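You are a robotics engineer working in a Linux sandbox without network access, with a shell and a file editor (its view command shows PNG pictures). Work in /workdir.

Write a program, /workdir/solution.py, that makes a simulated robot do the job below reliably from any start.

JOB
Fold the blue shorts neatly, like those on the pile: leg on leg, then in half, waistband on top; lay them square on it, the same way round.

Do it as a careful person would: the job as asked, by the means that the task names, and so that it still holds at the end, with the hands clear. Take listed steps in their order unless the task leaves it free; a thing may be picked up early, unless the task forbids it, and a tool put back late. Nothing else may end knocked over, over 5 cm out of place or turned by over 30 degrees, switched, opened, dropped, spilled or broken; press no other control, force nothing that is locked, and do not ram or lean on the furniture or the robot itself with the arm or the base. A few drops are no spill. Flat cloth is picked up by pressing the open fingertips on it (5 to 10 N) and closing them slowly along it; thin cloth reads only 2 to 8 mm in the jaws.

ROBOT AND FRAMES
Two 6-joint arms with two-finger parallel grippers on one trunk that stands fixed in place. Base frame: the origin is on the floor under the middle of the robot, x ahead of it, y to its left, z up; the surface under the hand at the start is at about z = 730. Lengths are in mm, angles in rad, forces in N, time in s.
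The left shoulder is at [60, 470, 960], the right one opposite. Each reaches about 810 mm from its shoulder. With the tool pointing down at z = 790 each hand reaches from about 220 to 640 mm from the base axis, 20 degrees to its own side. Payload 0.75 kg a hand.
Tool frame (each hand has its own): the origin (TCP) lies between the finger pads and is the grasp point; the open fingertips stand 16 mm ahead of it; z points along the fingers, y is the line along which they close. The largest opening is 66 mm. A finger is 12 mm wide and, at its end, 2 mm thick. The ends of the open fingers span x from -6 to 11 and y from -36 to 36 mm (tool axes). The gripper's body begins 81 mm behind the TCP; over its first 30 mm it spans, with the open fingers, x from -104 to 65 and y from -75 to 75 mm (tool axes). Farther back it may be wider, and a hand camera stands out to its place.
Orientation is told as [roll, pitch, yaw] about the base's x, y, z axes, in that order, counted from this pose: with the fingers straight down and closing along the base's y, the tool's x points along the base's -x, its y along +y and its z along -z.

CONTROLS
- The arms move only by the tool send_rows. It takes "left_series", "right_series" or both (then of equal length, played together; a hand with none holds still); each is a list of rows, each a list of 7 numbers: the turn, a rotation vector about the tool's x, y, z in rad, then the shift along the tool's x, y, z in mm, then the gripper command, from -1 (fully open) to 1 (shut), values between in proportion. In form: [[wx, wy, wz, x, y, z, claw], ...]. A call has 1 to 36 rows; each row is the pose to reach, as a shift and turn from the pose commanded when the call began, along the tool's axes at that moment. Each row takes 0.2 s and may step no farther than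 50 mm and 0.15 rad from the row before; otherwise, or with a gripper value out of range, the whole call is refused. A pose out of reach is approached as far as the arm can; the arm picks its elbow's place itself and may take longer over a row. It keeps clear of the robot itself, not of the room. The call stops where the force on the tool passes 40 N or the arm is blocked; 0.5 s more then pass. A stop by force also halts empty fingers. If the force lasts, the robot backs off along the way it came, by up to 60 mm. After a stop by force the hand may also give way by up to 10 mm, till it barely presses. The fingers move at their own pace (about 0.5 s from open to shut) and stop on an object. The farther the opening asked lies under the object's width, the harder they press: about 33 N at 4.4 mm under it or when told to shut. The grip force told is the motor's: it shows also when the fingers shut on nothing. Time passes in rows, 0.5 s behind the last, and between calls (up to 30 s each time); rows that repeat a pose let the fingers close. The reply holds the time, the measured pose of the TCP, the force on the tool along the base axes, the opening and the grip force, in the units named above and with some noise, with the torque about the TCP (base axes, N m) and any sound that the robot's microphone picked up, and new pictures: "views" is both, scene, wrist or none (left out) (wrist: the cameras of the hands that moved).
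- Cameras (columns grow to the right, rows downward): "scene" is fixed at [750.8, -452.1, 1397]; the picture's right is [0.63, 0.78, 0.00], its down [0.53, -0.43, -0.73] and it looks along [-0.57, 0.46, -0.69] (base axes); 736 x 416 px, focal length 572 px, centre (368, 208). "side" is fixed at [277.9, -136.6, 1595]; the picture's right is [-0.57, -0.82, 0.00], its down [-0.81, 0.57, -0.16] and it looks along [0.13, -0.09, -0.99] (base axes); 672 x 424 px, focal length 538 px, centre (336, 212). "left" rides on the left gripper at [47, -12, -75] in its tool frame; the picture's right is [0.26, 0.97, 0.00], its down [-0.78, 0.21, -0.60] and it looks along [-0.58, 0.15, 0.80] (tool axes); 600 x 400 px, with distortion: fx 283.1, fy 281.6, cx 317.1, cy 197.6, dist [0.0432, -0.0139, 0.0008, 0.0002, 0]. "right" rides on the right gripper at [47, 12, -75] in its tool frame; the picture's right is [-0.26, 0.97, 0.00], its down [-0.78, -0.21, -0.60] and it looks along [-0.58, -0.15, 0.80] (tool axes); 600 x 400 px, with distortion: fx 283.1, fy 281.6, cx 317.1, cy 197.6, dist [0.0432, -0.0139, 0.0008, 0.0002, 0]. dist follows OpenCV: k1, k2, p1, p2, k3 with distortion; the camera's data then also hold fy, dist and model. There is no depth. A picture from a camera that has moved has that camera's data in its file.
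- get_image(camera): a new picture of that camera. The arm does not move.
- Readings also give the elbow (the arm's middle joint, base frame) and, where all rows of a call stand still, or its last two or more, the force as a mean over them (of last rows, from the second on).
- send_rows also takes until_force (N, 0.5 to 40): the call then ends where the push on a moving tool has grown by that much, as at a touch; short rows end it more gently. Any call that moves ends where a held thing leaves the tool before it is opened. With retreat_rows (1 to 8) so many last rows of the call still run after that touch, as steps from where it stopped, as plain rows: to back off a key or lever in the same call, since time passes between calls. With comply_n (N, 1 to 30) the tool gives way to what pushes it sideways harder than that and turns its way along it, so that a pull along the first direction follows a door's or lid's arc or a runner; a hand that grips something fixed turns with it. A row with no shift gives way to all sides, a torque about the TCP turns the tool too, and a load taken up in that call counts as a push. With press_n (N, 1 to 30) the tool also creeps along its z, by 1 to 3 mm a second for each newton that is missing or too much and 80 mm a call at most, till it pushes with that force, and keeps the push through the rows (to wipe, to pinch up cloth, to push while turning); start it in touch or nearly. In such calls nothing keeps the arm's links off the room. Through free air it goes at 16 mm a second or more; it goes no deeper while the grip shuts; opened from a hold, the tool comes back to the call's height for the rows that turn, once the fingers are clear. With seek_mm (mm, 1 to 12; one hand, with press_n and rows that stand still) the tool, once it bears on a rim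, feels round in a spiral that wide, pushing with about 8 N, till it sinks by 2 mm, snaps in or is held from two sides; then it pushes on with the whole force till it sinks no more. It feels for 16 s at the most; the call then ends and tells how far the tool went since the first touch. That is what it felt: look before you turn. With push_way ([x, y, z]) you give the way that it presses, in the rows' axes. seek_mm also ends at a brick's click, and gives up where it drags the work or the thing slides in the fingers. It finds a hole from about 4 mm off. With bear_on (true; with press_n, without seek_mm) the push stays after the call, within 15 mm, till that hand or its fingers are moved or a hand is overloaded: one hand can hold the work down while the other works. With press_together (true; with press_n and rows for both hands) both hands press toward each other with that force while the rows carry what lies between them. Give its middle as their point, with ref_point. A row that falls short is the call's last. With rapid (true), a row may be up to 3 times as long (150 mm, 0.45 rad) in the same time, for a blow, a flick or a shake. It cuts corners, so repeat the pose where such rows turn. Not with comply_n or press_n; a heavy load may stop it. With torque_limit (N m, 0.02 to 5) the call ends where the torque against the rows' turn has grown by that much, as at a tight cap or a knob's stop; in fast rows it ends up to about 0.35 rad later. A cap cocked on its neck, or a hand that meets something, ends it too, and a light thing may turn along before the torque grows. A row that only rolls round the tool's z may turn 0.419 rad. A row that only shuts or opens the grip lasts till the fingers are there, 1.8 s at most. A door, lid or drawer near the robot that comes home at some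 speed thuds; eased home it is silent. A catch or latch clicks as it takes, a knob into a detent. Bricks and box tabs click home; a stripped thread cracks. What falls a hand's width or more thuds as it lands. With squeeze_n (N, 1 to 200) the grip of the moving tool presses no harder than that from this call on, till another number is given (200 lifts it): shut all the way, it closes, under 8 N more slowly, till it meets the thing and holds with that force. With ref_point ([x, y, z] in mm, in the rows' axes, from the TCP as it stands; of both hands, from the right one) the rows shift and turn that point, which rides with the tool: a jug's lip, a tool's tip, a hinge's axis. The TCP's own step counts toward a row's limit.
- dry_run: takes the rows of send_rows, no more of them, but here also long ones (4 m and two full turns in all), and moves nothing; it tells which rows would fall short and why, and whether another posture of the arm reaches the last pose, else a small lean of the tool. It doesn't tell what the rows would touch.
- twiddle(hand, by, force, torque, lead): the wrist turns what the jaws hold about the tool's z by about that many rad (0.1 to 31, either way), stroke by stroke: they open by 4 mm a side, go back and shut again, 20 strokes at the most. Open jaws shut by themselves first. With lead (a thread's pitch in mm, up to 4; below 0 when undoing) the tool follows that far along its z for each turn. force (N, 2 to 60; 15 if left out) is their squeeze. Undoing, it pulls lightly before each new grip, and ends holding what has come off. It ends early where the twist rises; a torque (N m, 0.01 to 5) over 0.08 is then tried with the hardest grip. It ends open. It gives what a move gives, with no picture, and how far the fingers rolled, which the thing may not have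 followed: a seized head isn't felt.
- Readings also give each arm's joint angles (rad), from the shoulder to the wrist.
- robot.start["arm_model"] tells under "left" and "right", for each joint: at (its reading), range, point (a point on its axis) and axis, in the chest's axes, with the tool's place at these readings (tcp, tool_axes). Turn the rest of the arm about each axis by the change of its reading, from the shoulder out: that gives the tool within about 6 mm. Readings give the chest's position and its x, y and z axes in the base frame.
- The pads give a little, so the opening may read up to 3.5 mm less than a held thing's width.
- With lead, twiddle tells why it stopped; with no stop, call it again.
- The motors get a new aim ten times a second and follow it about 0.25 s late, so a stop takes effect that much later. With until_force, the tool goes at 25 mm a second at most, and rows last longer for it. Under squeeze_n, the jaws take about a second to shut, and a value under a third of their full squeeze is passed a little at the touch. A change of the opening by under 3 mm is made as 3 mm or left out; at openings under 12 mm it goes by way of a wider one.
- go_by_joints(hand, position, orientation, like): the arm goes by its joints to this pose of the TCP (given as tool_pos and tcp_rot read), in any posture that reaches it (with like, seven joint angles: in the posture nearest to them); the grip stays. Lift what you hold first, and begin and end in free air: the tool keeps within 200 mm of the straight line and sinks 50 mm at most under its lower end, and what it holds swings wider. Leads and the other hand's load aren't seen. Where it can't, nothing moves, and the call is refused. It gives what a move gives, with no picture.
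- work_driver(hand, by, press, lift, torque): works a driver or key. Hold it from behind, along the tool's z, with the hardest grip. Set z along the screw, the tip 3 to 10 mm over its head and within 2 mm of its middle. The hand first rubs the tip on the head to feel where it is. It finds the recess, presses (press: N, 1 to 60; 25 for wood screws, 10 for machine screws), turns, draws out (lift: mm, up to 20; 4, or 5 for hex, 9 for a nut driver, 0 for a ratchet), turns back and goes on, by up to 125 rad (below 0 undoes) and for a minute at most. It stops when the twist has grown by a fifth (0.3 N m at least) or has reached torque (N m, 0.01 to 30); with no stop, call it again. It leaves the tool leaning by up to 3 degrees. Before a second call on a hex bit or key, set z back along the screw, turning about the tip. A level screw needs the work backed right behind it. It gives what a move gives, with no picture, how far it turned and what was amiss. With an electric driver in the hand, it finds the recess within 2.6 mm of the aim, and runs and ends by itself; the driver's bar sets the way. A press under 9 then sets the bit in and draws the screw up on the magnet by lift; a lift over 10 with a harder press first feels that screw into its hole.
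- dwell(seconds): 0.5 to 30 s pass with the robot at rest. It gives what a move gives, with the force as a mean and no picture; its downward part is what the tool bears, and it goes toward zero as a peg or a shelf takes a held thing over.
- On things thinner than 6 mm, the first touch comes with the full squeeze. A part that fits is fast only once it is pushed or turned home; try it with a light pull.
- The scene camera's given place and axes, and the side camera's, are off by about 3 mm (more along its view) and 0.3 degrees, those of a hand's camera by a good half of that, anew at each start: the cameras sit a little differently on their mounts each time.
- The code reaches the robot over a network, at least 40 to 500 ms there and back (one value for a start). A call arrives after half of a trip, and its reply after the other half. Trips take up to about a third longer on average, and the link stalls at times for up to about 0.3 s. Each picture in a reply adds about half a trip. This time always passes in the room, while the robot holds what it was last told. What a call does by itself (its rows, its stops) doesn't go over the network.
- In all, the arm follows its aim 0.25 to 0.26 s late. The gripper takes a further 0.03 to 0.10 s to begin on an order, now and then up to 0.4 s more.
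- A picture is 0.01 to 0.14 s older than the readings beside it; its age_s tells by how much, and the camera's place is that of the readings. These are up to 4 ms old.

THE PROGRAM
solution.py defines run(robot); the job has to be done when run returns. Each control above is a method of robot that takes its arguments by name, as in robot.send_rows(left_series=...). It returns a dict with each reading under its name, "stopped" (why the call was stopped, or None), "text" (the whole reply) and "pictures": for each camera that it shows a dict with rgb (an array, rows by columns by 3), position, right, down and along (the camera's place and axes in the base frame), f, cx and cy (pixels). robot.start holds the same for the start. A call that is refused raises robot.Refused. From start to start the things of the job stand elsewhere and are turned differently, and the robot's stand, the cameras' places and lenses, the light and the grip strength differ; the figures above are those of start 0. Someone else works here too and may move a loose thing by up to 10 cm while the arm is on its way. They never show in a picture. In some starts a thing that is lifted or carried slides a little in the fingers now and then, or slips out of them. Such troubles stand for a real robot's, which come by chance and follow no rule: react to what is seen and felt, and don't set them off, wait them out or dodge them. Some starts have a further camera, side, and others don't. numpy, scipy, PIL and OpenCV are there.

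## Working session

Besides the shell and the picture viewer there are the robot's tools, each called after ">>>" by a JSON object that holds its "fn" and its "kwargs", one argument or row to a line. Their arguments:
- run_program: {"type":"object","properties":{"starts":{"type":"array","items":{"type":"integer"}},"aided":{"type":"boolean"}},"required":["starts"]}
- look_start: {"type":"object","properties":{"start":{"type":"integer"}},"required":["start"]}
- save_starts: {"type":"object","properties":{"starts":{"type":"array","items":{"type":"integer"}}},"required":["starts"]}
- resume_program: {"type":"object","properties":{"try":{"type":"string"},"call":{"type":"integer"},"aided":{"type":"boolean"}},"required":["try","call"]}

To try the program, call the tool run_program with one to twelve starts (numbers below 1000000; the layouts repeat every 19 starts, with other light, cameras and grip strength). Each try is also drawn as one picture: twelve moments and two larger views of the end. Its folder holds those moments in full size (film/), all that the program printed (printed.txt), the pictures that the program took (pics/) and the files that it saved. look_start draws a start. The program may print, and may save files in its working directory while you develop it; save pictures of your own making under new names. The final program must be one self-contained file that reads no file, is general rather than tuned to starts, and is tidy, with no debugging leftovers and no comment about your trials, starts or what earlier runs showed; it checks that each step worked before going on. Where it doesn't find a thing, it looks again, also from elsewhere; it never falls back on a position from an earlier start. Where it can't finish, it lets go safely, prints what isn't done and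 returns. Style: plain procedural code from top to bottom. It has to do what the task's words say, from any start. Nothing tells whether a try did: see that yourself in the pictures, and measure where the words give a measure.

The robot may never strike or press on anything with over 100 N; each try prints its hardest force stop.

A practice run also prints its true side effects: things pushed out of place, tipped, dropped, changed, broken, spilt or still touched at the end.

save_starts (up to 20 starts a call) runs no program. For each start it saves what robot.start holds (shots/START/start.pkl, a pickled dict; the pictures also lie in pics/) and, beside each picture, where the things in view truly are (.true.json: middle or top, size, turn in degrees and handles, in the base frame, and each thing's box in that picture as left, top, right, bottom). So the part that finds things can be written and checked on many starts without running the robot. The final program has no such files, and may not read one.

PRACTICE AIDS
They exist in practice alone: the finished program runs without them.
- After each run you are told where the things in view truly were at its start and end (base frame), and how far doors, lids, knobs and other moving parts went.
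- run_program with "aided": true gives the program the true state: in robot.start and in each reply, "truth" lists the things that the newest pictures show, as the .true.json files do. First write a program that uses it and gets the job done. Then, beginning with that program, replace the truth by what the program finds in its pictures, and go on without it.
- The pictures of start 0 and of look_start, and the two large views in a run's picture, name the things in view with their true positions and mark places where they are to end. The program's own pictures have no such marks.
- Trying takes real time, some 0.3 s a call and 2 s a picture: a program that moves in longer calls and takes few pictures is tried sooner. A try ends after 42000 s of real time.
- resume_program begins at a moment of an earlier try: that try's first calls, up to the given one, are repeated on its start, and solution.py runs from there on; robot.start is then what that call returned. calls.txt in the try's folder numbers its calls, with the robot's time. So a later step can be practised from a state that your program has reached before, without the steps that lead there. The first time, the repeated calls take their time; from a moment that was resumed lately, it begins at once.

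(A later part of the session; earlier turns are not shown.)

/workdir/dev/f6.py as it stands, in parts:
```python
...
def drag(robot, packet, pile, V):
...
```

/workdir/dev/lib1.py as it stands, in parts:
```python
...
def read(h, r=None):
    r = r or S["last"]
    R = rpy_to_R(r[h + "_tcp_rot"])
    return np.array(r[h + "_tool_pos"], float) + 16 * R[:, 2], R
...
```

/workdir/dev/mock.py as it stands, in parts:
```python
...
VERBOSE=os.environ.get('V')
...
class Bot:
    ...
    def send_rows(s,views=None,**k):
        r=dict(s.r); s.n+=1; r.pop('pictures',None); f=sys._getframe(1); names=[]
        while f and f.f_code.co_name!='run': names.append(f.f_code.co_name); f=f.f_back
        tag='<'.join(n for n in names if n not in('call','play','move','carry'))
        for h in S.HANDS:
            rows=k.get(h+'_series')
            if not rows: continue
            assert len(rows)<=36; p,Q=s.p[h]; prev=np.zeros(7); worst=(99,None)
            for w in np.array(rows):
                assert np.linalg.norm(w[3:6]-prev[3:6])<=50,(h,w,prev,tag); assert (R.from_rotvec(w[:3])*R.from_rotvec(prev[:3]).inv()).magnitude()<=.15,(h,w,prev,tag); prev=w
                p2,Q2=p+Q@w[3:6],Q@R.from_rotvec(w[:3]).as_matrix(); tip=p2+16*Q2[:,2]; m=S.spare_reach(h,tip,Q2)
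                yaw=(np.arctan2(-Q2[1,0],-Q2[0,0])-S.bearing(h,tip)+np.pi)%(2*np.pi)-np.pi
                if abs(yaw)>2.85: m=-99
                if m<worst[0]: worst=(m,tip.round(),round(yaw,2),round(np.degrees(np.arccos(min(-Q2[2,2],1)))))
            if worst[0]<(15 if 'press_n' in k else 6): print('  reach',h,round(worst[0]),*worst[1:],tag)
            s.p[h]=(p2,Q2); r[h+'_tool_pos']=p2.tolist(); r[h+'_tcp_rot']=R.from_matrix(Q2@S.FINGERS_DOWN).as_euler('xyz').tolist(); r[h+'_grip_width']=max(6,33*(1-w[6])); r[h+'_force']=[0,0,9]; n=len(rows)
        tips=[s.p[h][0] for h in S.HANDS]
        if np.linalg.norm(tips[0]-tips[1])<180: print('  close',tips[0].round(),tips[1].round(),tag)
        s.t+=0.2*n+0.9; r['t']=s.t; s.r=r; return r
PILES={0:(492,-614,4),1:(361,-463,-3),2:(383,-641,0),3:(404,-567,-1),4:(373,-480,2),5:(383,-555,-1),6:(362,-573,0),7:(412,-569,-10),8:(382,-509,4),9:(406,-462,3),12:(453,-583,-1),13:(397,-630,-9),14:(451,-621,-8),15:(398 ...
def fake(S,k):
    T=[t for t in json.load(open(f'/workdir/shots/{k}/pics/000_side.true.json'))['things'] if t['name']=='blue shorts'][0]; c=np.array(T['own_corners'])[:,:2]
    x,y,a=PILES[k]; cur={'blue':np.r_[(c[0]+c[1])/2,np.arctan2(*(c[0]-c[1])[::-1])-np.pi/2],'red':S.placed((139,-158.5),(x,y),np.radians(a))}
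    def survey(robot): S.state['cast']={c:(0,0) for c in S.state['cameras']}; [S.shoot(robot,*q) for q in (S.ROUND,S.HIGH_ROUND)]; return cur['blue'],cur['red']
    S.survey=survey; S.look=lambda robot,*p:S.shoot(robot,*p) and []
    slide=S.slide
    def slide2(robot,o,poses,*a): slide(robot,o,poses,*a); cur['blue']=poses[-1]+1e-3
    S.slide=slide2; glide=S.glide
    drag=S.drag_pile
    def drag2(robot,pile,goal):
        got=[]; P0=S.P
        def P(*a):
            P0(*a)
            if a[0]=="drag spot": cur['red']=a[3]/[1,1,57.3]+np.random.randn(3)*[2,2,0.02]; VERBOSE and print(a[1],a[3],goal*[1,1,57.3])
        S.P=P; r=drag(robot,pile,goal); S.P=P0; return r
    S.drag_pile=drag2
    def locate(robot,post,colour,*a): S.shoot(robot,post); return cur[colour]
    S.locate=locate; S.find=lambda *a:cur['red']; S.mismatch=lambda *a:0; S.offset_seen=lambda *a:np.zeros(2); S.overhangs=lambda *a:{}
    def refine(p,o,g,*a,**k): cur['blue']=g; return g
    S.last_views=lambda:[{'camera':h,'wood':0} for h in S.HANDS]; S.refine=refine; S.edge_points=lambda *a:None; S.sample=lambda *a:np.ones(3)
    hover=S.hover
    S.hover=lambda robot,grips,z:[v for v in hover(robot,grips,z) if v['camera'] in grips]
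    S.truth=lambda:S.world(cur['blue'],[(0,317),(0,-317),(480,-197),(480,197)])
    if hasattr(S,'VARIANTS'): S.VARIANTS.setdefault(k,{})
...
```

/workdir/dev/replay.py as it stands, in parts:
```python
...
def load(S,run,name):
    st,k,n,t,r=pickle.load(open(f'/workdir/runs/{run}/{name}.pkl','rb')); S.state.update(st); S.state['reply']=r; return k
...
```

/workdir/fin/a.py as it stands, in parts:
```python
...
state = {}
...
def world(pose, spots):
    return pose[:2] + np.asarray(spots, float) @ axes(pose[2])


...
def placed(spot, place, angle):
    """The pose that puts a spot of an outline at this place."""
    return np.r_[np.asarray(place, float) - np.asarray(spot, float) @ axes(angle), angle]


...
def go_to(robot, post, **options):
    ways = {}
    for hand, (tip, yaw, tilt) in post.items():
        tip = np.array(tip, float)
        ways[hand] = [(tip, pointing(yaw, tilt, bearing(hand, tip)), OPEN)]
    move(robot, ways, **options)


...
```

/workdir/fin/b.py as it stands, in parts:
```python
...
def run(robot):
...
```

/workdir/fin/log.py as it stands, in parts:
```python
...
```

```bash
    """Leads the held corners, span apart, through stations of (n, height over the table)."""
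    ways = {hand: [] for hand in HANDS}
    for stations in zip(hem, waist):
        half = np.sqrt(span ** 2 - distance(*stations) ** 2) / 2
        for hand, u, (n, up) in zip((RIGHT, LEFT), (243 - half, 243 + half), stations):
            ways[hand].append((at_height(world(pose, (u, n)), TABLE + up), pose[2] + CORNER_YAW[hand]))
    carry(robot, ways, **options)
    if not all(holds(hand, 0.7) for hand in HANDS):
        raise Failed("a corner slipped out")


def lengthened(stations, by):
    """Stations of an arc round the centre seam, moved out from it."""
    return np.array(stations) * (1 + by / np.linalg.norm(stations, axis=1, keepdims=True))


def far_half(views, guess):
    """The pose of the half that lies still, from its outer edges."""
    points = edge_points(views, "blue", TABLE + 3)
    pose = refine(points[local(guess, points)[:, 1] < -150], HALVED, guess, (45, 12))
    return guess if pose is None else pose


def fold_leg_on_leg(robot, shorts):
    """Draws the shorts nearer by the corners of the near half, and lays that half over on the far one."""
    shorts, bite = grip_corners(robot, shorts)
    free = {hand: CORNER[hand][1] - bite[hand] for hand in HANDS}
    span = np.hypot(CORNER[LEFT][0] - CORNER[RIGHT][0], free[LEFT] - free[RIGHT]) + 12
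    pose = placed(CENTRE, (375, world(shorts, CENTRE)[1]), (shorts[2] + np.pi / 2) / 2)
    rise = ([(125, 135), (195, 255), (110, 280)], [(40, 80), (102, 160), (58, 180)])
    fall = ([(10, 282), (-40, 260), (-120, 203), (-200, 128)], [(5, 175), (-26, 156), (-70, 120), (-118, 78)])
    for hem, waist in (rise, fall):
        lead_corners(robot, pose, span, lengthened(hem, free[RIGHT] - 294), lengthened(waist, free[LEFT] - 177), hold=2, views="both")
        views = last_views()
        pose = far_half(views, pose)

    corners = {RIGHT: np.array([0.0, -318.0]), LEFT: np.array([481.0, -198.0])}
    for hand in HANDS:
        offset = offset_seen(views, hand, HALVED, pose, corners[hand], TABLE + 3)
        if offset is not None:
            corners[hand] += offset @ axes(pose[2]).T
    pose = placed(CENTRE, world(pose, ((corners[LEFT][0] + corners[RIGHT][0]) / 2, 0)), pose[2])
    hem, waist = (corners[hand][1] + CORNER_INSET[hand] + bite[hand] / 2 for hand in (RIGHT, LEFT))
    trim(HANDS)
    lead_corners(robot, pose, span, [(hem + 26, 62), (hem + 8, 30)], [(waist + 18, 42), (waist + 6, 25)], hold=1)
    trim(HANDS)
    lead_corners(robot, pose, span, [(hem, 15)], [(waist, 15)], hold=1)
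    release(robot, HANDS, 30.0, {hand: -50 * leftward(pose) for hand in HANDS}, (0, 0, 0, 0, 2))
    return locate(robot, OVER_CROSSWISE, "blue", HALVED, TABLE + 4, pose[2])


def turn_back(robot, halved, pile, centre):
    """Slides the halved shorts back to lie the pile's way round, and to the left."""
    goal = np.array([228.0, min(288, centre + 405), 0.0])
    for _ in range(4):
        poses = glide(halved, goal, (225, -135), 10)
        poses[1:] = [clear_of(pile, HALVED, pose, 12) for pose in poses[1:]]
        slide(robot, HALVED, poses, {LEFT: (390, -75), RIGHT: (95, -165)}, TABLE + 5, 12)
        halved = locate(robot, OVER_HALVED, "blue", HALVED, TABLE + 4, halved[2] / 4)
        if apart(halved, goal, HALVED) < 45:
            return halved
    raise Failed("the halved shorts couldn't be turned back")


# ---------------------------------------------------------------- moving the pile

def dragged(pile, spot, place):
    """Where the pile ends when a fingertip on this spot draws it straight to the place: it trails like a cart."""
    step = (place - world(pile, spot)) / 12
    for _ in range(12):
        arm = (spot - MIDDLE) @ axes(pile[2])
        pile = placed(spot, world(pile, spot) + step, pile[2] + (arm[0] * step[1] - arm[1] * step[0]) / (105 ** 2 + arm @ arm))
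    return pile


def drag_fault(pile, goal, spot):
    """How ill a spot serves for dragging: by the miss at the end, by lying behind the middle, or by being hard to reach."""
    start, end = world(pile, spot), world(goal, spot)
    lead = (spot - MIDDLE) @ axes(pile[2]) @ (end - start)
    cramped = any(place[0] < 262 or distance(place, SHOULDER[RIGHT][:2]) > 575 for place in (start, end))
    return apart(dragged(pile, spot, end), goal, FOLDED) - lead / 2000 + 1000 * cramped


def drag_pile(robot, pile, goal):
    """Draws the pile towards a pose with the right hand's fingertips pressed on it. Tells where it ends."""
    spots = grid(np.arange(30.0, 250, 6), np.arange(-280.0, -30, 8)).reshape(-1, 2)
    spot = min(spots[outside(FOLDED, spots) < -32], key=lambda tried: drag_fault(pile, goal, tried))
    start, end = world(pile, spot), world(goal, spot)
    lag = 8 * (end - start) / max(distance(start, end), 1)
    try:
        hover(robot, {RIGHT: (start, 0.0, 14.0, (0, 0))}, PILE_TOP)
        settle(robot, [RIGHT], 4)
        touch(robot, [RIGHT], PILE_TOP)
        move(robot, {RIGHT: [(at_height(end + lag, PILE_TOP + 6),)]}, 25, hold=1, press_n=5)
        note_sinking([RIGHT])
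    except Failed as why:
        print("Dragging the pile was cut short:", why)
    release(robot, [RIGHT], 14.0)
    guess = placed(spot, where(RIGHT)[0][:2], (pile[2] + goal[2]) / 2)
    return locate(robot, over_pile(guess), "red", FOLDED, PILE_EDGE, guess[2])


def fetch_pile(robot, pile, halved):
    """Draws the pile up beside the halved shorts, where both hands reach over it, turned so that it can be pushed back."""
    near_corner = np.array([np.clip(pile[0] - 15, 230, 250), world(halved, (10, -350))[1]])
    way_home = pile[:2] - near_corner
    goal = np.r_[near_corner, np.clip(np.arctan2(way_home[0], -way_home[1]), halved[2] + 0.04, halved[2] + 0.15)]
    for stroke in range(5):
        pile = drag_pile(robot, pile, goal + [0, 0.04 * (pile[1] - goal[1]), 0])
        room_for_a_finger = local(halved, world(pile, (200, -5)))[1] < -312
        if apart(pile, goal, FOLDED[:2]) < 20 + 6 * stroke and room_for_a_finger:
            return pile
    raise Failed("the pile couldn't be brought near")


def steered(pile, home):
    """Poses on the way home for a pile that is pushed on its left side: it goes only to its right, along two gentle arcs."""
    goal = world(home, MIDDLE)
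    step = -local(pile, goal)[1] / 10 + MIDDLE[1] / 10
    bends = np.linspace(-1, 1, 21) * step / 420
    courses = []
    for first, second in grid(bends, bends).reshape(-1, 2):
        poses = [pile]
        for bend in [first] * 5 + [second] * 5:
            middle = world(poses[-1], MIDDLE) - step * leftward(poses[-1] + [0, 0, bend / 2])
            poses.append(placed(MIDDLE, middle, poses[-1][2] + bend))
        courses.append(poses)
    return min(courses, key=lambda poses: distance(world(poses[-1], MIDDLE), goal) + 50 * abs(poses[-1][2] - home[2]))


def pusher(pile, gap, z):
    """The open right hand at a gap from the pile's left side, leaning away from what lies on top."""
    tip = at_height(world(pile, (MIDDLE[0] - 3, gap)), z)
    tools = [pointing(pile[2] + np.pi / 2, tilt, pile[2] - np.pi / 2) for tilt in np.arange(0.48, -0.3, -0.02)]
    return tip, first_in_reach(RIGHT, tip, tools, 12), OPEN


def push_pile(robot, poses):
    try:
        move(robot, {RIGHT: [pusher(poses[0], 34, 900), pusher(poses[0], 34, TABLE + 13)]}, hold=1)
        settle(robot, [RIGHT], 4)
        move(robot, {RIGHT: [pusher(pose, 0, TABLE + 11) for pose in poses]}, 25, hold=1)
    except Failed as why:
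        print("Pushing the pile was cut short:", why)
    tip = state["plan"][RIGHT][0]
    move(robot, {RIGHT: [(tip + at_height(back * leftward(poses[-1]), up),) for back, up in ((30, 12), (45, 160))]})


def return_pile(robot, pile, home, colour, z):
    """Pushes the pile back to where it stood, watching the top shorts, whose colour and level are given."""
    go_to(robot, {LEFT: ASIDE[LEFT]})
    top = locate(robot, over_pile(pile), colour, FOLDED, z, pile[2])
    under, twist = (local(top, pile[:2]), pile[2] - top[2]) if colour == "blue" else ((0, 0), 0)
    for _ in range(5):
        pile = np.r_[world(top, under), top[2] + twist]
        to_go = MIDDLE[1] - local(pile, world(home, MIDDLE))[1]
        if to_go < 20:
            break
        poses = steered(pile, home)[:7 if to_go > 250 else None]
        push_pile(robot, poses)
        top = locate(robot, over_pile(poses[-1]), colour, FOLDED, z, poses[-1][2])
    if distance(world(pile, MIDDLE), world(home, MIDDLE)) > 45 or abs(pile[2] - home[2]) > 0.45:
        raise Failed("the pile isn't quite back in its place")


# ---------------------------------------------------------------- in half, onto the pile

FOLD_LINE = 224.0
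FOLD_EDGES = {LEFT: (np.array([FOLD_LINE, 0.0]), 1, 0.0, 4), RIGHT: (np.array([FOLD_LINE, -283.0]), -1, 0.0, 4)}
FOLD_GRIPS = ((46.0, 9), (54.0, 10), (60.0, 11))     # opening, and how far beside the edge the outer finger lands
FLAP_END = {LEFT: 288.0, RIGHT: 276.0}      # where the waist would end on the pile if the pinch took up no cloth
FOLD_SPREAD = {LEFT: 2.0, RIGHT: -3.0}      # the hands keep the fold taut
DRAPE = ((223, 240), (193, 170), (100, 90), (45, 35), (0, 16))   # how far the hands are from their last place, and over the pile
LET_GO = (56.0, 50, (0, 0, 2, 4, 6))


def lift_fold_line(robot, halved):
    """Pinches both ends of the line of the second fold, and lifts them. Tells the shorts' pose and the spots that are held."""
    for opening, beside in FOLD_GRIPS:
        try:
            pinch(robot, HALVED, halved, FOLD_EDGES, TABLE + 5, opening, beside, force=9, pace=8, follow=0.45)
            spots = {hand: local(halved, where(hand)[0][:2]) for hand in HANDS}
            if all(holds(hand, 2.8) for hand in HANDS):
                ways = {hand: [(at_height(world(halved, spots[hand]), TABLE + up), halved[2]) for up in (14, 50, 140)] for hand in HANDS}
                carry(robot, {hand: way[1:] for hand, way in ways.items()}, hold=1, views="both")
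                if all(holds(hand, 2) for hand in HANDS):
                    return halved, spots
                carry(robot, {hand: way[:1] for hand, way in ways.items()})
        except Failed as why:
            print("A pinch was cut short:", why)
        release(robot, HANDS, 50.0, {LEFT: 45 * leftward(halved), RIGHT: -35 * leftward(halved)}, (4, 6, 8, 8, 10))
        halved = locate(robot, OVER_HALVED, "blue", HALVED, TABLE + 4, halved[2])
    raise Failed("the halved shorts couldn't be lifted")


def lay_on_pile(robot, halved, pile):
    """Carries the shorts over the pile, hanging from their fold line, and lays them on it from the far side. Tells the pile's pose."""
    halved, spots = lift_fold_line(robot, halved)
    views = last_views()
    if mismatch(views, "red", FOLDED, pile, PILE_EDGE) > 0.15:
        moved = find(views, "red", FOLDED, PILE_EDGE, pile[2])
        pile = pile if moved is None else moved
    last = {hand: np.array([FLAP_END[hand] - LENGTH, FOLD_SPREAD[hand]]) + spots[hand] for hand in HANDS}
    clear = LENGTH - min(spot[0] for spot in spots.values()) + 8

    def lead(stations, hold):
        carry(robot, {hand: [(at_height(world(pile, last[hand] + [ahead, 0]), PILE_TOP + up), pile[2]) for ahead, up in stations]
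                      for hand in HANDS}, hold=hold)
        if not all(holds(hand, 1.5) for hand in HANDS):
            raise Failed("the shorts slipped out")

    carry(robot, {hand: [(at_height(world(halved, spots[hand]), PILE_TOP + clear), halved[2])] for hand in HANDS})
    lead([(DRAPE[0][0], clear)], 2)
    lead(DRAPE[:2], 1)
    trim(HANDS)
    lead(DRAPE[2:-1], 1)
    trim(HANDS)
    lead(DRAPE[-1:], 1)
    release(robot, HANDS, LET_GO[0], {LEFT: LET_GO[1] * leftward(pile), RIGHT: -LET_GO[1] * leftward(pile)}, LET_GO[2])
    return pile


def overhangs(views, pile):
    """How far the blue edges stand out over the pile's, at two places on each side; unseen places are left out."""
    u, n = local(pile, edge_points(views, "blue", PACKET_EDGE)).T
    sides = {"near": (2 - u, n, (-50, -240)), "far": (u - 279, n, (-45, -160)),
             "left": (n + 6, u, (60, 230)), "right": (-301 - n, u, (50, 130))}
    found = []
    for name, (out, along, middles) in sides.items():
        for middle in middles:
            chosen = out[(np.abs(along - middle) < 25) & (np.abs(out) < 60)]
            if len(chosen) > 4:
                found.append((name, np.median(chosen)))
    return found


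def check_square(robot, pile):
    found = overhangs(look(robot, *round_pile(pile)), pile)
    if len({name for name, _ in found}) < 3:
        raise Failed("the folded shorts aren't seen to lie on the pile")
    name, worst = max(found, key=lambda side: abs(side[1]))
    if abs(worst) > 25:
        raise Failed(f"the shorts' {name} edge lies {abs(worst):.0f} mm off the pile's")


# ---------------------------------------------------------------- the job

def let_go(robot):
    """Lowers what the hands still hold, opens them and takes them up and aside."""
    try:
        holding = [hand for hand in HANDS if holds(hand, 0.7) and state["plan"][hand][0][2] > PILE_TOP + 45]
        if holding:
            plans = {hand: state["plan"][hand] for hand in holding}
            tips = {hand: at_height(tip, PILE_TOP + 40) for hand, (tip, _, _) in plans.items()}
            move(robot, {hand: [(tips[hand], within_reach(hand, tips[hand], plans[hand][1]))] for hand in holding}, 30)
        low = [hand for hand in HANDS if state["plan"][hand][0][2] < 900]
        if low:
            release(robot, low, 50.0)
        go_to(robot, ASIDE)
    except Failed as why:
        print("The hands couldn't be taken aside:", why)


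def run(robot):
    start = robot.start
    state.update(reply=start, model=start["arm_model"], cameras=list(start["pictures"]), aim={}, trim={})
    state["plan"] = {hand: (None, None, OPEN) for hand in HANDS}
    state["error"] = {camera: np.zeros(len(ARM_DOUBT if camera in HANDS else MOUNT_DOUBT)) for camera in state["cameras"]}
    for hand in HANDS:
        take_bearings(hand)

    home, top = None, ("red", PILE_EDGE)
    try:
        shorts, pile = survey(robot)
        centre = world(shorts, CENTRE)[1]
        shorts = turn_spread(robot, shorts, pile, centre)
        halved = fold_leg_on_leg(robot, shorts)
        halved = turn_back(robot, halved, pile, centre)
        home = pile = locate(robot, over_pile(pile), "red", FOLDED, PILE_EDGE, pile[2])
        pile = fetch_pile(robot, pile, halved)
        pile, top = lay_on_pile(robot, halved, pile), ("blue", PACKET_EDGE)
        check_square(robot, pile)
    except Failed as why:
        print("The shorts don't lie neatly folded on the pile:", why)
        let_go(robot)

    if home is not None:
        try:
            return_pile(robot, pile, home, *top)
        except Failed as why:
            print("The pile isn't put back:", why)
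            let_go(robot)
EOF
cat > fin/log.py <<'EOF'


# ======== dev wrapper ========
import time, pickle, sys, functools
DBG = {"n": 0, "t0": time.time(), "last": None}
np.set_printoptions(suppress=True, precision=1, linewidth=200)
def P(*a):
    with open("log.txt", "a") as f: print(*a, file=f)
def deg(p): return None if p is None else np.round(np.asarray(p) * [1, 1, 57.3], 1)
def truth():
    r = DBG.get("truth") or []
    t = [t for t in r if t["name"] == "blue shorts"]
    return np.array(t[0]["own_corners"])[:, :2] if t else np.full((4, 2), np.nan)
class Spy:
    def __init__(s, robot): s.r, s.start, s.Refused = robot, robot.start, robot.Refused
    def __getattr__(s, name):
        def call(**k):
            r = getattr(s.r, name)(**k); DBG["n"] += 1
            if r.get("truth"): DBG["truth"] = r["truth"]
            if r.get("pictures"):
                d = {a: b for a, b in r.items() if a != "pictures"}; d["pictures"] = {c: {a: b for a, b in p.items() if a != "rgb"} for c, p in r["pictures"].items()}
                with open("replies.pkl", "ab") as f: pickle.dump((DBG["n"], DBG.get("stage"), d), f)
            if name == "send_rows":
                old, state["reply"] = state["reply"], r; note([h for h in HANDS if h + "_series" in k])
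            return r
        return call
def note(hands):
    r = state["reply"]; names = []; f = sys._getframe(3)
    while f and f.f_code.co_name != "run": names.append(f.f_code.co_name); f = f.f_back
    s = f"[{DBG['n']}] {'<'.join(n for n in names if n not in ('move', 'carry', 'wrapped', 'go_to'))[:30]} t={r['t']:.1f} real={time.time()-DBG['t0']:.0f}" + (f" STOP={r['stopped']}" if r["stopped"] else "")
    for h in hands:
        p, R = where(h); c = state["plan"][h]
        s += f" | {h[0]} {p.round().astype(int)} d={(p-c[0]).round().astype(int)} tilt={np.degrees(np.arccos(min(-R[2,2],1))):.0f} roll={np.degrees(R[2,1]):.1f} Fz={r[h+'_force'][2]} w={r[h+'_grip_width']}/{r[h+'_gripper_force']:.0f}"
    for t in (r.get("truth") or []):
        if t.get("name") == "blue shorts": k = f"{np.array(t['own_corners']).astype(int).tolist()} neck {np.array(t['neck']).astype(int)} top {t['top_z']}"
        elif "folded red" in t.get("name", ""): k = f"{t['centre']} {t['yaw'] + 90}"
        else: continue
        if k != DBG.get(t["name"]): s += "\n      T " + t["name"][:11] + " " + k
        DBG[t["name"]] = k
    ex = " | ".join(l for l in r["text"].split("\n") if not l.startswith(("left_", "right_", "chest", "t:")) and "joints allow" not in l and not (l.startswith("stops so far") and not r["stopped"]))
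    if ex: s += "\n      TEXT " + ex[:400]
    P(s)
def keep(name, **k):
    P("KEEP", name, "after call", DBG["n"]); DBG["stage"] = name
    pickle.dump(({a: b for a, b in state.items() if a != "reply"}, k, DBG["n"], state["reply"]["t"], {a: b for a, b in state["reply"].items() if a != "pictures"}), open(name + ".pkl", "wb"))
def spy_on(name, after):
    f = globals()[name]
    def wrapped(*a, **k):
        r = f(*a, **k); after(r, *a); return r
    globals()[name] = wrapped
def seen(tag, pose): P("SEEN", tag, deg(pose), "corners", local(pose, truth()).round().tolist())
spy_on("calibrate", lambda r, *a: P("calibrate", deg(r[1]), round(r[2], 2)))
spy_on("survey", lambda r, *a: (P("survey", deg(r[0]), "pile", world(r[1], MIDDLE), deg(r[1])), keep("surveyed", shorts=r[0], pile=r[1])))
spy_on("mismatch", lambda r, *a: P("mismatch", a[1], round(r, 3), sys._getframe(2).f_code.co_name))
spy_on("locate", lambda r, *a: seen("locate " + a[2], r))
spy_on("offset_seen", lambda r, *a: P("offset", a[1], r))
spy_on("far_half", lambda r, *a: seen("far half", r))
spy_on("turn_spread", lambda r, *a: keep("turned", shorts=r))
spy_on("fold_leg_on_leg", lambda r, *a: (seen("HALVED", r), keep("halved", halved=r)))
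spy_on("turn_back", lambda r, *a: (seen("BACK", r), keep("back", halved=r)))
spy_on("drag_pile", lambda r, *a: P("DRAG from", deg(a[1]), "goal", deg(a[2]), "got", deg(r)))
spy_on("fetch_pile", lambda r, *a: keep("fetched", pile=r, halved=a[2], home=a[1]))
spy_on("lift_fold_line", lambda r, *a: (P("TIPS", r[1], [state["reply"][h + "_grip_width"] for h in HANDS]), keep("held", halved=r[0], spots=r[1])))
spy_on("lay_on_pile", lambda r, *a: keep("laid", pile=r))
spy_on("overhangs", lambda r, *a: (P("OVER", [(n, round(v)) for n, v in r]), seen("PACKET", a[1]), keep("measured", pile=a[1])))
spy_on("steered", lambda r, *a: P("STEER from", world(a[0], MIDDLE), deg(a[0])[2], "home", world(a[1], MIDDLE), deg(a[1])[2], "plan", world(r[6], MIDDLE), deg(r[6])[2], world(r[-1], MIDDLE), deg(r[-1])[2]))
_print = print
def print(*a, **k):
    if not k: P("PRINT", *a)
    _print(*a, **k)
KEY = {KEYS}
plain_run = run
def run(robot):
    k = KEY.get(tuple(round(v) for v in robot.start["left_tool_pos"]), -1)
    v = VARIANTS.get(k, {}); P("VARIANT", k, v); globals().update(v)
    if "FOLD_LINE" in v:
        for h in HANDS: FOLD_EDGES[h][0][0] = FOLD_LINE
    plain_run(Spy(robot))
EOF
cat dev/build.py
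```

```text
import sys, pickle
K={tuple(round(v) for v in pickle.load(open(f'/workdir/shots/{i}/start.pkl','rb'))['left_tool_pos']):i for i in range(19)}
s=''.join(open(f).read() for f in sys.argv[1:]).replace('{KEYS}',repr(K))
open('/workdir/solution.py','w').write(s); compile(s,'s','exec')
```

```bash
cd /workdir && cat > fin/v1.py <<'EOF'
VARIANTS = {9: dict(FOLD_GRIPS=((40.0, 8), (54.0, 10), (60.0, 11))), 12: dict(DRAPE=((223, 240), (203, 160), (110, 85), (50, 32), (0, 12)))}
EOF
python - <<'EOF'
s=open('/workdir/dev/mock.py').read()
a=s.index("def fake(S,k)"); 
s=s[:a]+'''PILES.update({10:(400,-520,0),11:(400,-560,0),17:(420,-600,0)})
def fake(S,k):
    T=[t for t in json.load(open(f'/workdir/shots/{k}/pics/000_side.true.json'))['things'] if t['name']=='blue shorts'][0]; c=np.array(T['own_corners'])[:,:2]
    x,y,a=PILES[k]; cur={'blue':np.r_[(c[0]+c[1])/2,np.arctan2(*(c[0]-c[1])[::-1])-np.pi/2],'red':S.placed((139,-158.5),(x,y),np.radians(a))}; home=cur['red']
    def survey(robot): S.state['cast']={c:(0,0) for c in S.state['cameras']}; [S.shoot(robot,*q) for q in (S.ROUND,S.HIGH_ROUND)]; return cur['blue'],cur['red']
    def shoot(robot,*posts):
        for p in posts: S.go_to(robot,p,hold=2)
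    S.shoot=shoot; S.survey=survey; S.look=lambda robot,*p:S.shoot(robot,*p) or []
    slide=S.slide
    def slide2(robot,o,poses,*a): slide(robot,o,poses,*a); cur['blue']=poses[-1]+1e-3
    S.slide=slide2; drag=S.drag_pile; push=S.push_pile
    def drag2(robot,pile,goal):
        cur['red']=goal+np.random.randn(3)*[2,2,0.02]; VERBOSE and print('drag',goal*[1,1,57.3]); return drag(robot,pile,goal)
    def push2(robot,poses):
        push(robot,poses); cur['red']=poses[-1]+np.random.randn(3)*[3,2,0.02]
        VERBOSE and print('push',[round(p[2]*57.3) for p in poses],(S.world(poses[-1],S.MIDDLE)-S.world(home,S.MIDDLE)).round(),round(home[2]*57.3))
    S.drag_pile=drag2; S.push_pile=push2
    def locate(robot,post,colour,outline,*a): S.shoot(robot,post); return cur['red' if outline is S.FOLDED else 'blue']
    S.locate=locate; S.mismatch=lambda *a:0; S.offset_seen=lambda *a:np.zeros(2); S.overhangs=lambda *a:[(n,0) for n in 'abc']
    def far_half(v,g): cur['blue']=g; return g
    S.last_views=lambda:[]; S.far_half=far_half
for k in map(int,sys.argv[1:]):
    open('log.txt','w'); sp=importlib.util.spec_from_file_location('s','/workdir/solution.py'); S=importlib.util.module_from_spec(sp); sp.loader.exec_module(S)
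    fake(S,k); b=Bot(k); S.run(b); print(k,'ok',round(b.t),b.n)
'''
s=s.replace("not in('call','play','move','carry')","not in('call','play','move','carry','wrapped','go_to')")
open('/workdir/fin/mock.py','w').write(s)
EOF
python dev/build.py fin/a.py fin/b.py fin/log.py fin/v1.py && V=1 python fin/mock.py 0 1 2 3 4 5 6 7 8 9 12 13 14 15 16 18 2>&1 | tail -80
```

```text
drag [250.  -78.1   8.7]
push [9, 10, 11, 12, 14, 15, 13] [-28. 161.] 4
push [14, 13, 13, 12, 11, 11, 9, 8, 7, 5, 4] [0. 1.] 4
0 ok 178 63
drag [230.  -71.4   2.3]
push [3, 1, -1, -3, -5, -7, -6, -5, -5, -4, -3] [1. 2.] -3
1 ok 161 59
drag [230.  -78.8   2.3]
push [3, 2, 1, 0, -1, -2, -2] [ -0. 164.] 0
push [-2, -1, -1, -1, -1, 0, 0, 0, 0, 0, 0] [-0.  0.] 0
2 ok 177 63
drag [250.  -75.8   3. ]
drag [250.  -62.5   3. ]
push [4, 3, 2, 1, 0, -1, -1] [  2. 142.] -1
push [0, 0, 0, 0, 0, 0, -1, -1, -1, -1, -1] [0. 0.] -1
3 ok 187 68
drag [230.  -72.6   2.3]
drag [230.  -62.4   2.3]
push [3, 2, 0, -2, -4, -6, -4] [  4. 108.] 2
push [-3, -3, -4, -4, -4, -4, -3, -2, 0, 1, 2] [0. 0.] 2
4 ok 186 68
drag [231.8 -75.3   2.6]
drag [231.8 -62.5   2.6]
push [3, 3, 2, 2, 1, 1, 1] [ -1. 137.] -1
push [3, 1, -1, -2, -4, -6, -5, -4, -3, -2, -1] [-0.  1.] -1
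5 ok 187 68
drag [230.  -76.1   2.3]
push [4, 2, -1, -4, -7, -10, -8] [  7. 143.] 0
push [-9, -7, -5, -4, -2, 0, 0, 0, 0, 0, 0] [-0.  1.] 0
6 ok 176 63
drag [250.  -75.1   8.7]
push [9, 8, 6, 4, 2, 0, -2] [ 15. 147.] -10
push [-1, -3, -5, -7, -9, -10, -10, -10, -10, -10, -10] [-0.  1.] -10
7 ok 176 63
drag [230.  -73.9   2.3]
push [3, 2, 1, 0, -1, -3, -1] [ -4. 113.] 4
push [-2, 0, 2, 3, 5, 6, 6, 6, 5, 5, 4] [-1.  1.] 4
8 ok 176 63
drag [243.9 -71.9   3.4]
push [3, 3, 4, 5, 5, 6, 5, 5, 4, 3, 3] [0. 0.] 3
9 ok 161 59
drag [250.  -76.4   8.7]
push [9, 9, 9, 9, 9, 9, 6] [ -8. 151.] -1
push [6, 5, 5, 4, 3, 2, 1, 1, 0, 0, -1] [1. 0.] -1
12 ok 178 63
drag [250.  -77.6   5.1]
push [6, 5, 4, 3, 1, 0, -2] [ 17. 165.] -9
push [-1, -2, -3, -3, -4, -5, -6, -7, -7, -8, -9] [-0.  1.] -9
13 ok 177 63
drag [250.  -77.3   8.7]
push [9, 9, 9, 9, 9, 9, 6] [  3. 166.] -8
push [5, 4, 3, 3, 2, 1, -1, -3, -5, -6, -8] [-0.  1.] -8
14 ok 178 63
drag [246.8 -79.3   2.3]
push [3, 2, 1, 1, 0, 0, 0] [ -1. 172.] -1
push [1, 0, -1, -2, -4, -5, -4, -3, -3, -2, -1] [-0.  0.] -1
15 ok 177 63
drag [250.  -79.9   4.3]
push [5, 4, 3, 3, 2, 2, 2] [-13. 175.] 3
push [2, 3, 4, 5, 5, 6, 6, 5, 5, 4, 4] [0. 0.] 3
16 ok 177 63
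drag [250.  -75.9   6. ]
push [7, 5, 4, 2, 1, -1, -3] [ 18. 152.] -10
push [-4, -5, -6, -7, -8, -9, -9, -10, -10, -10, -10] [1. 0.] -10
18 ok 177 63
```

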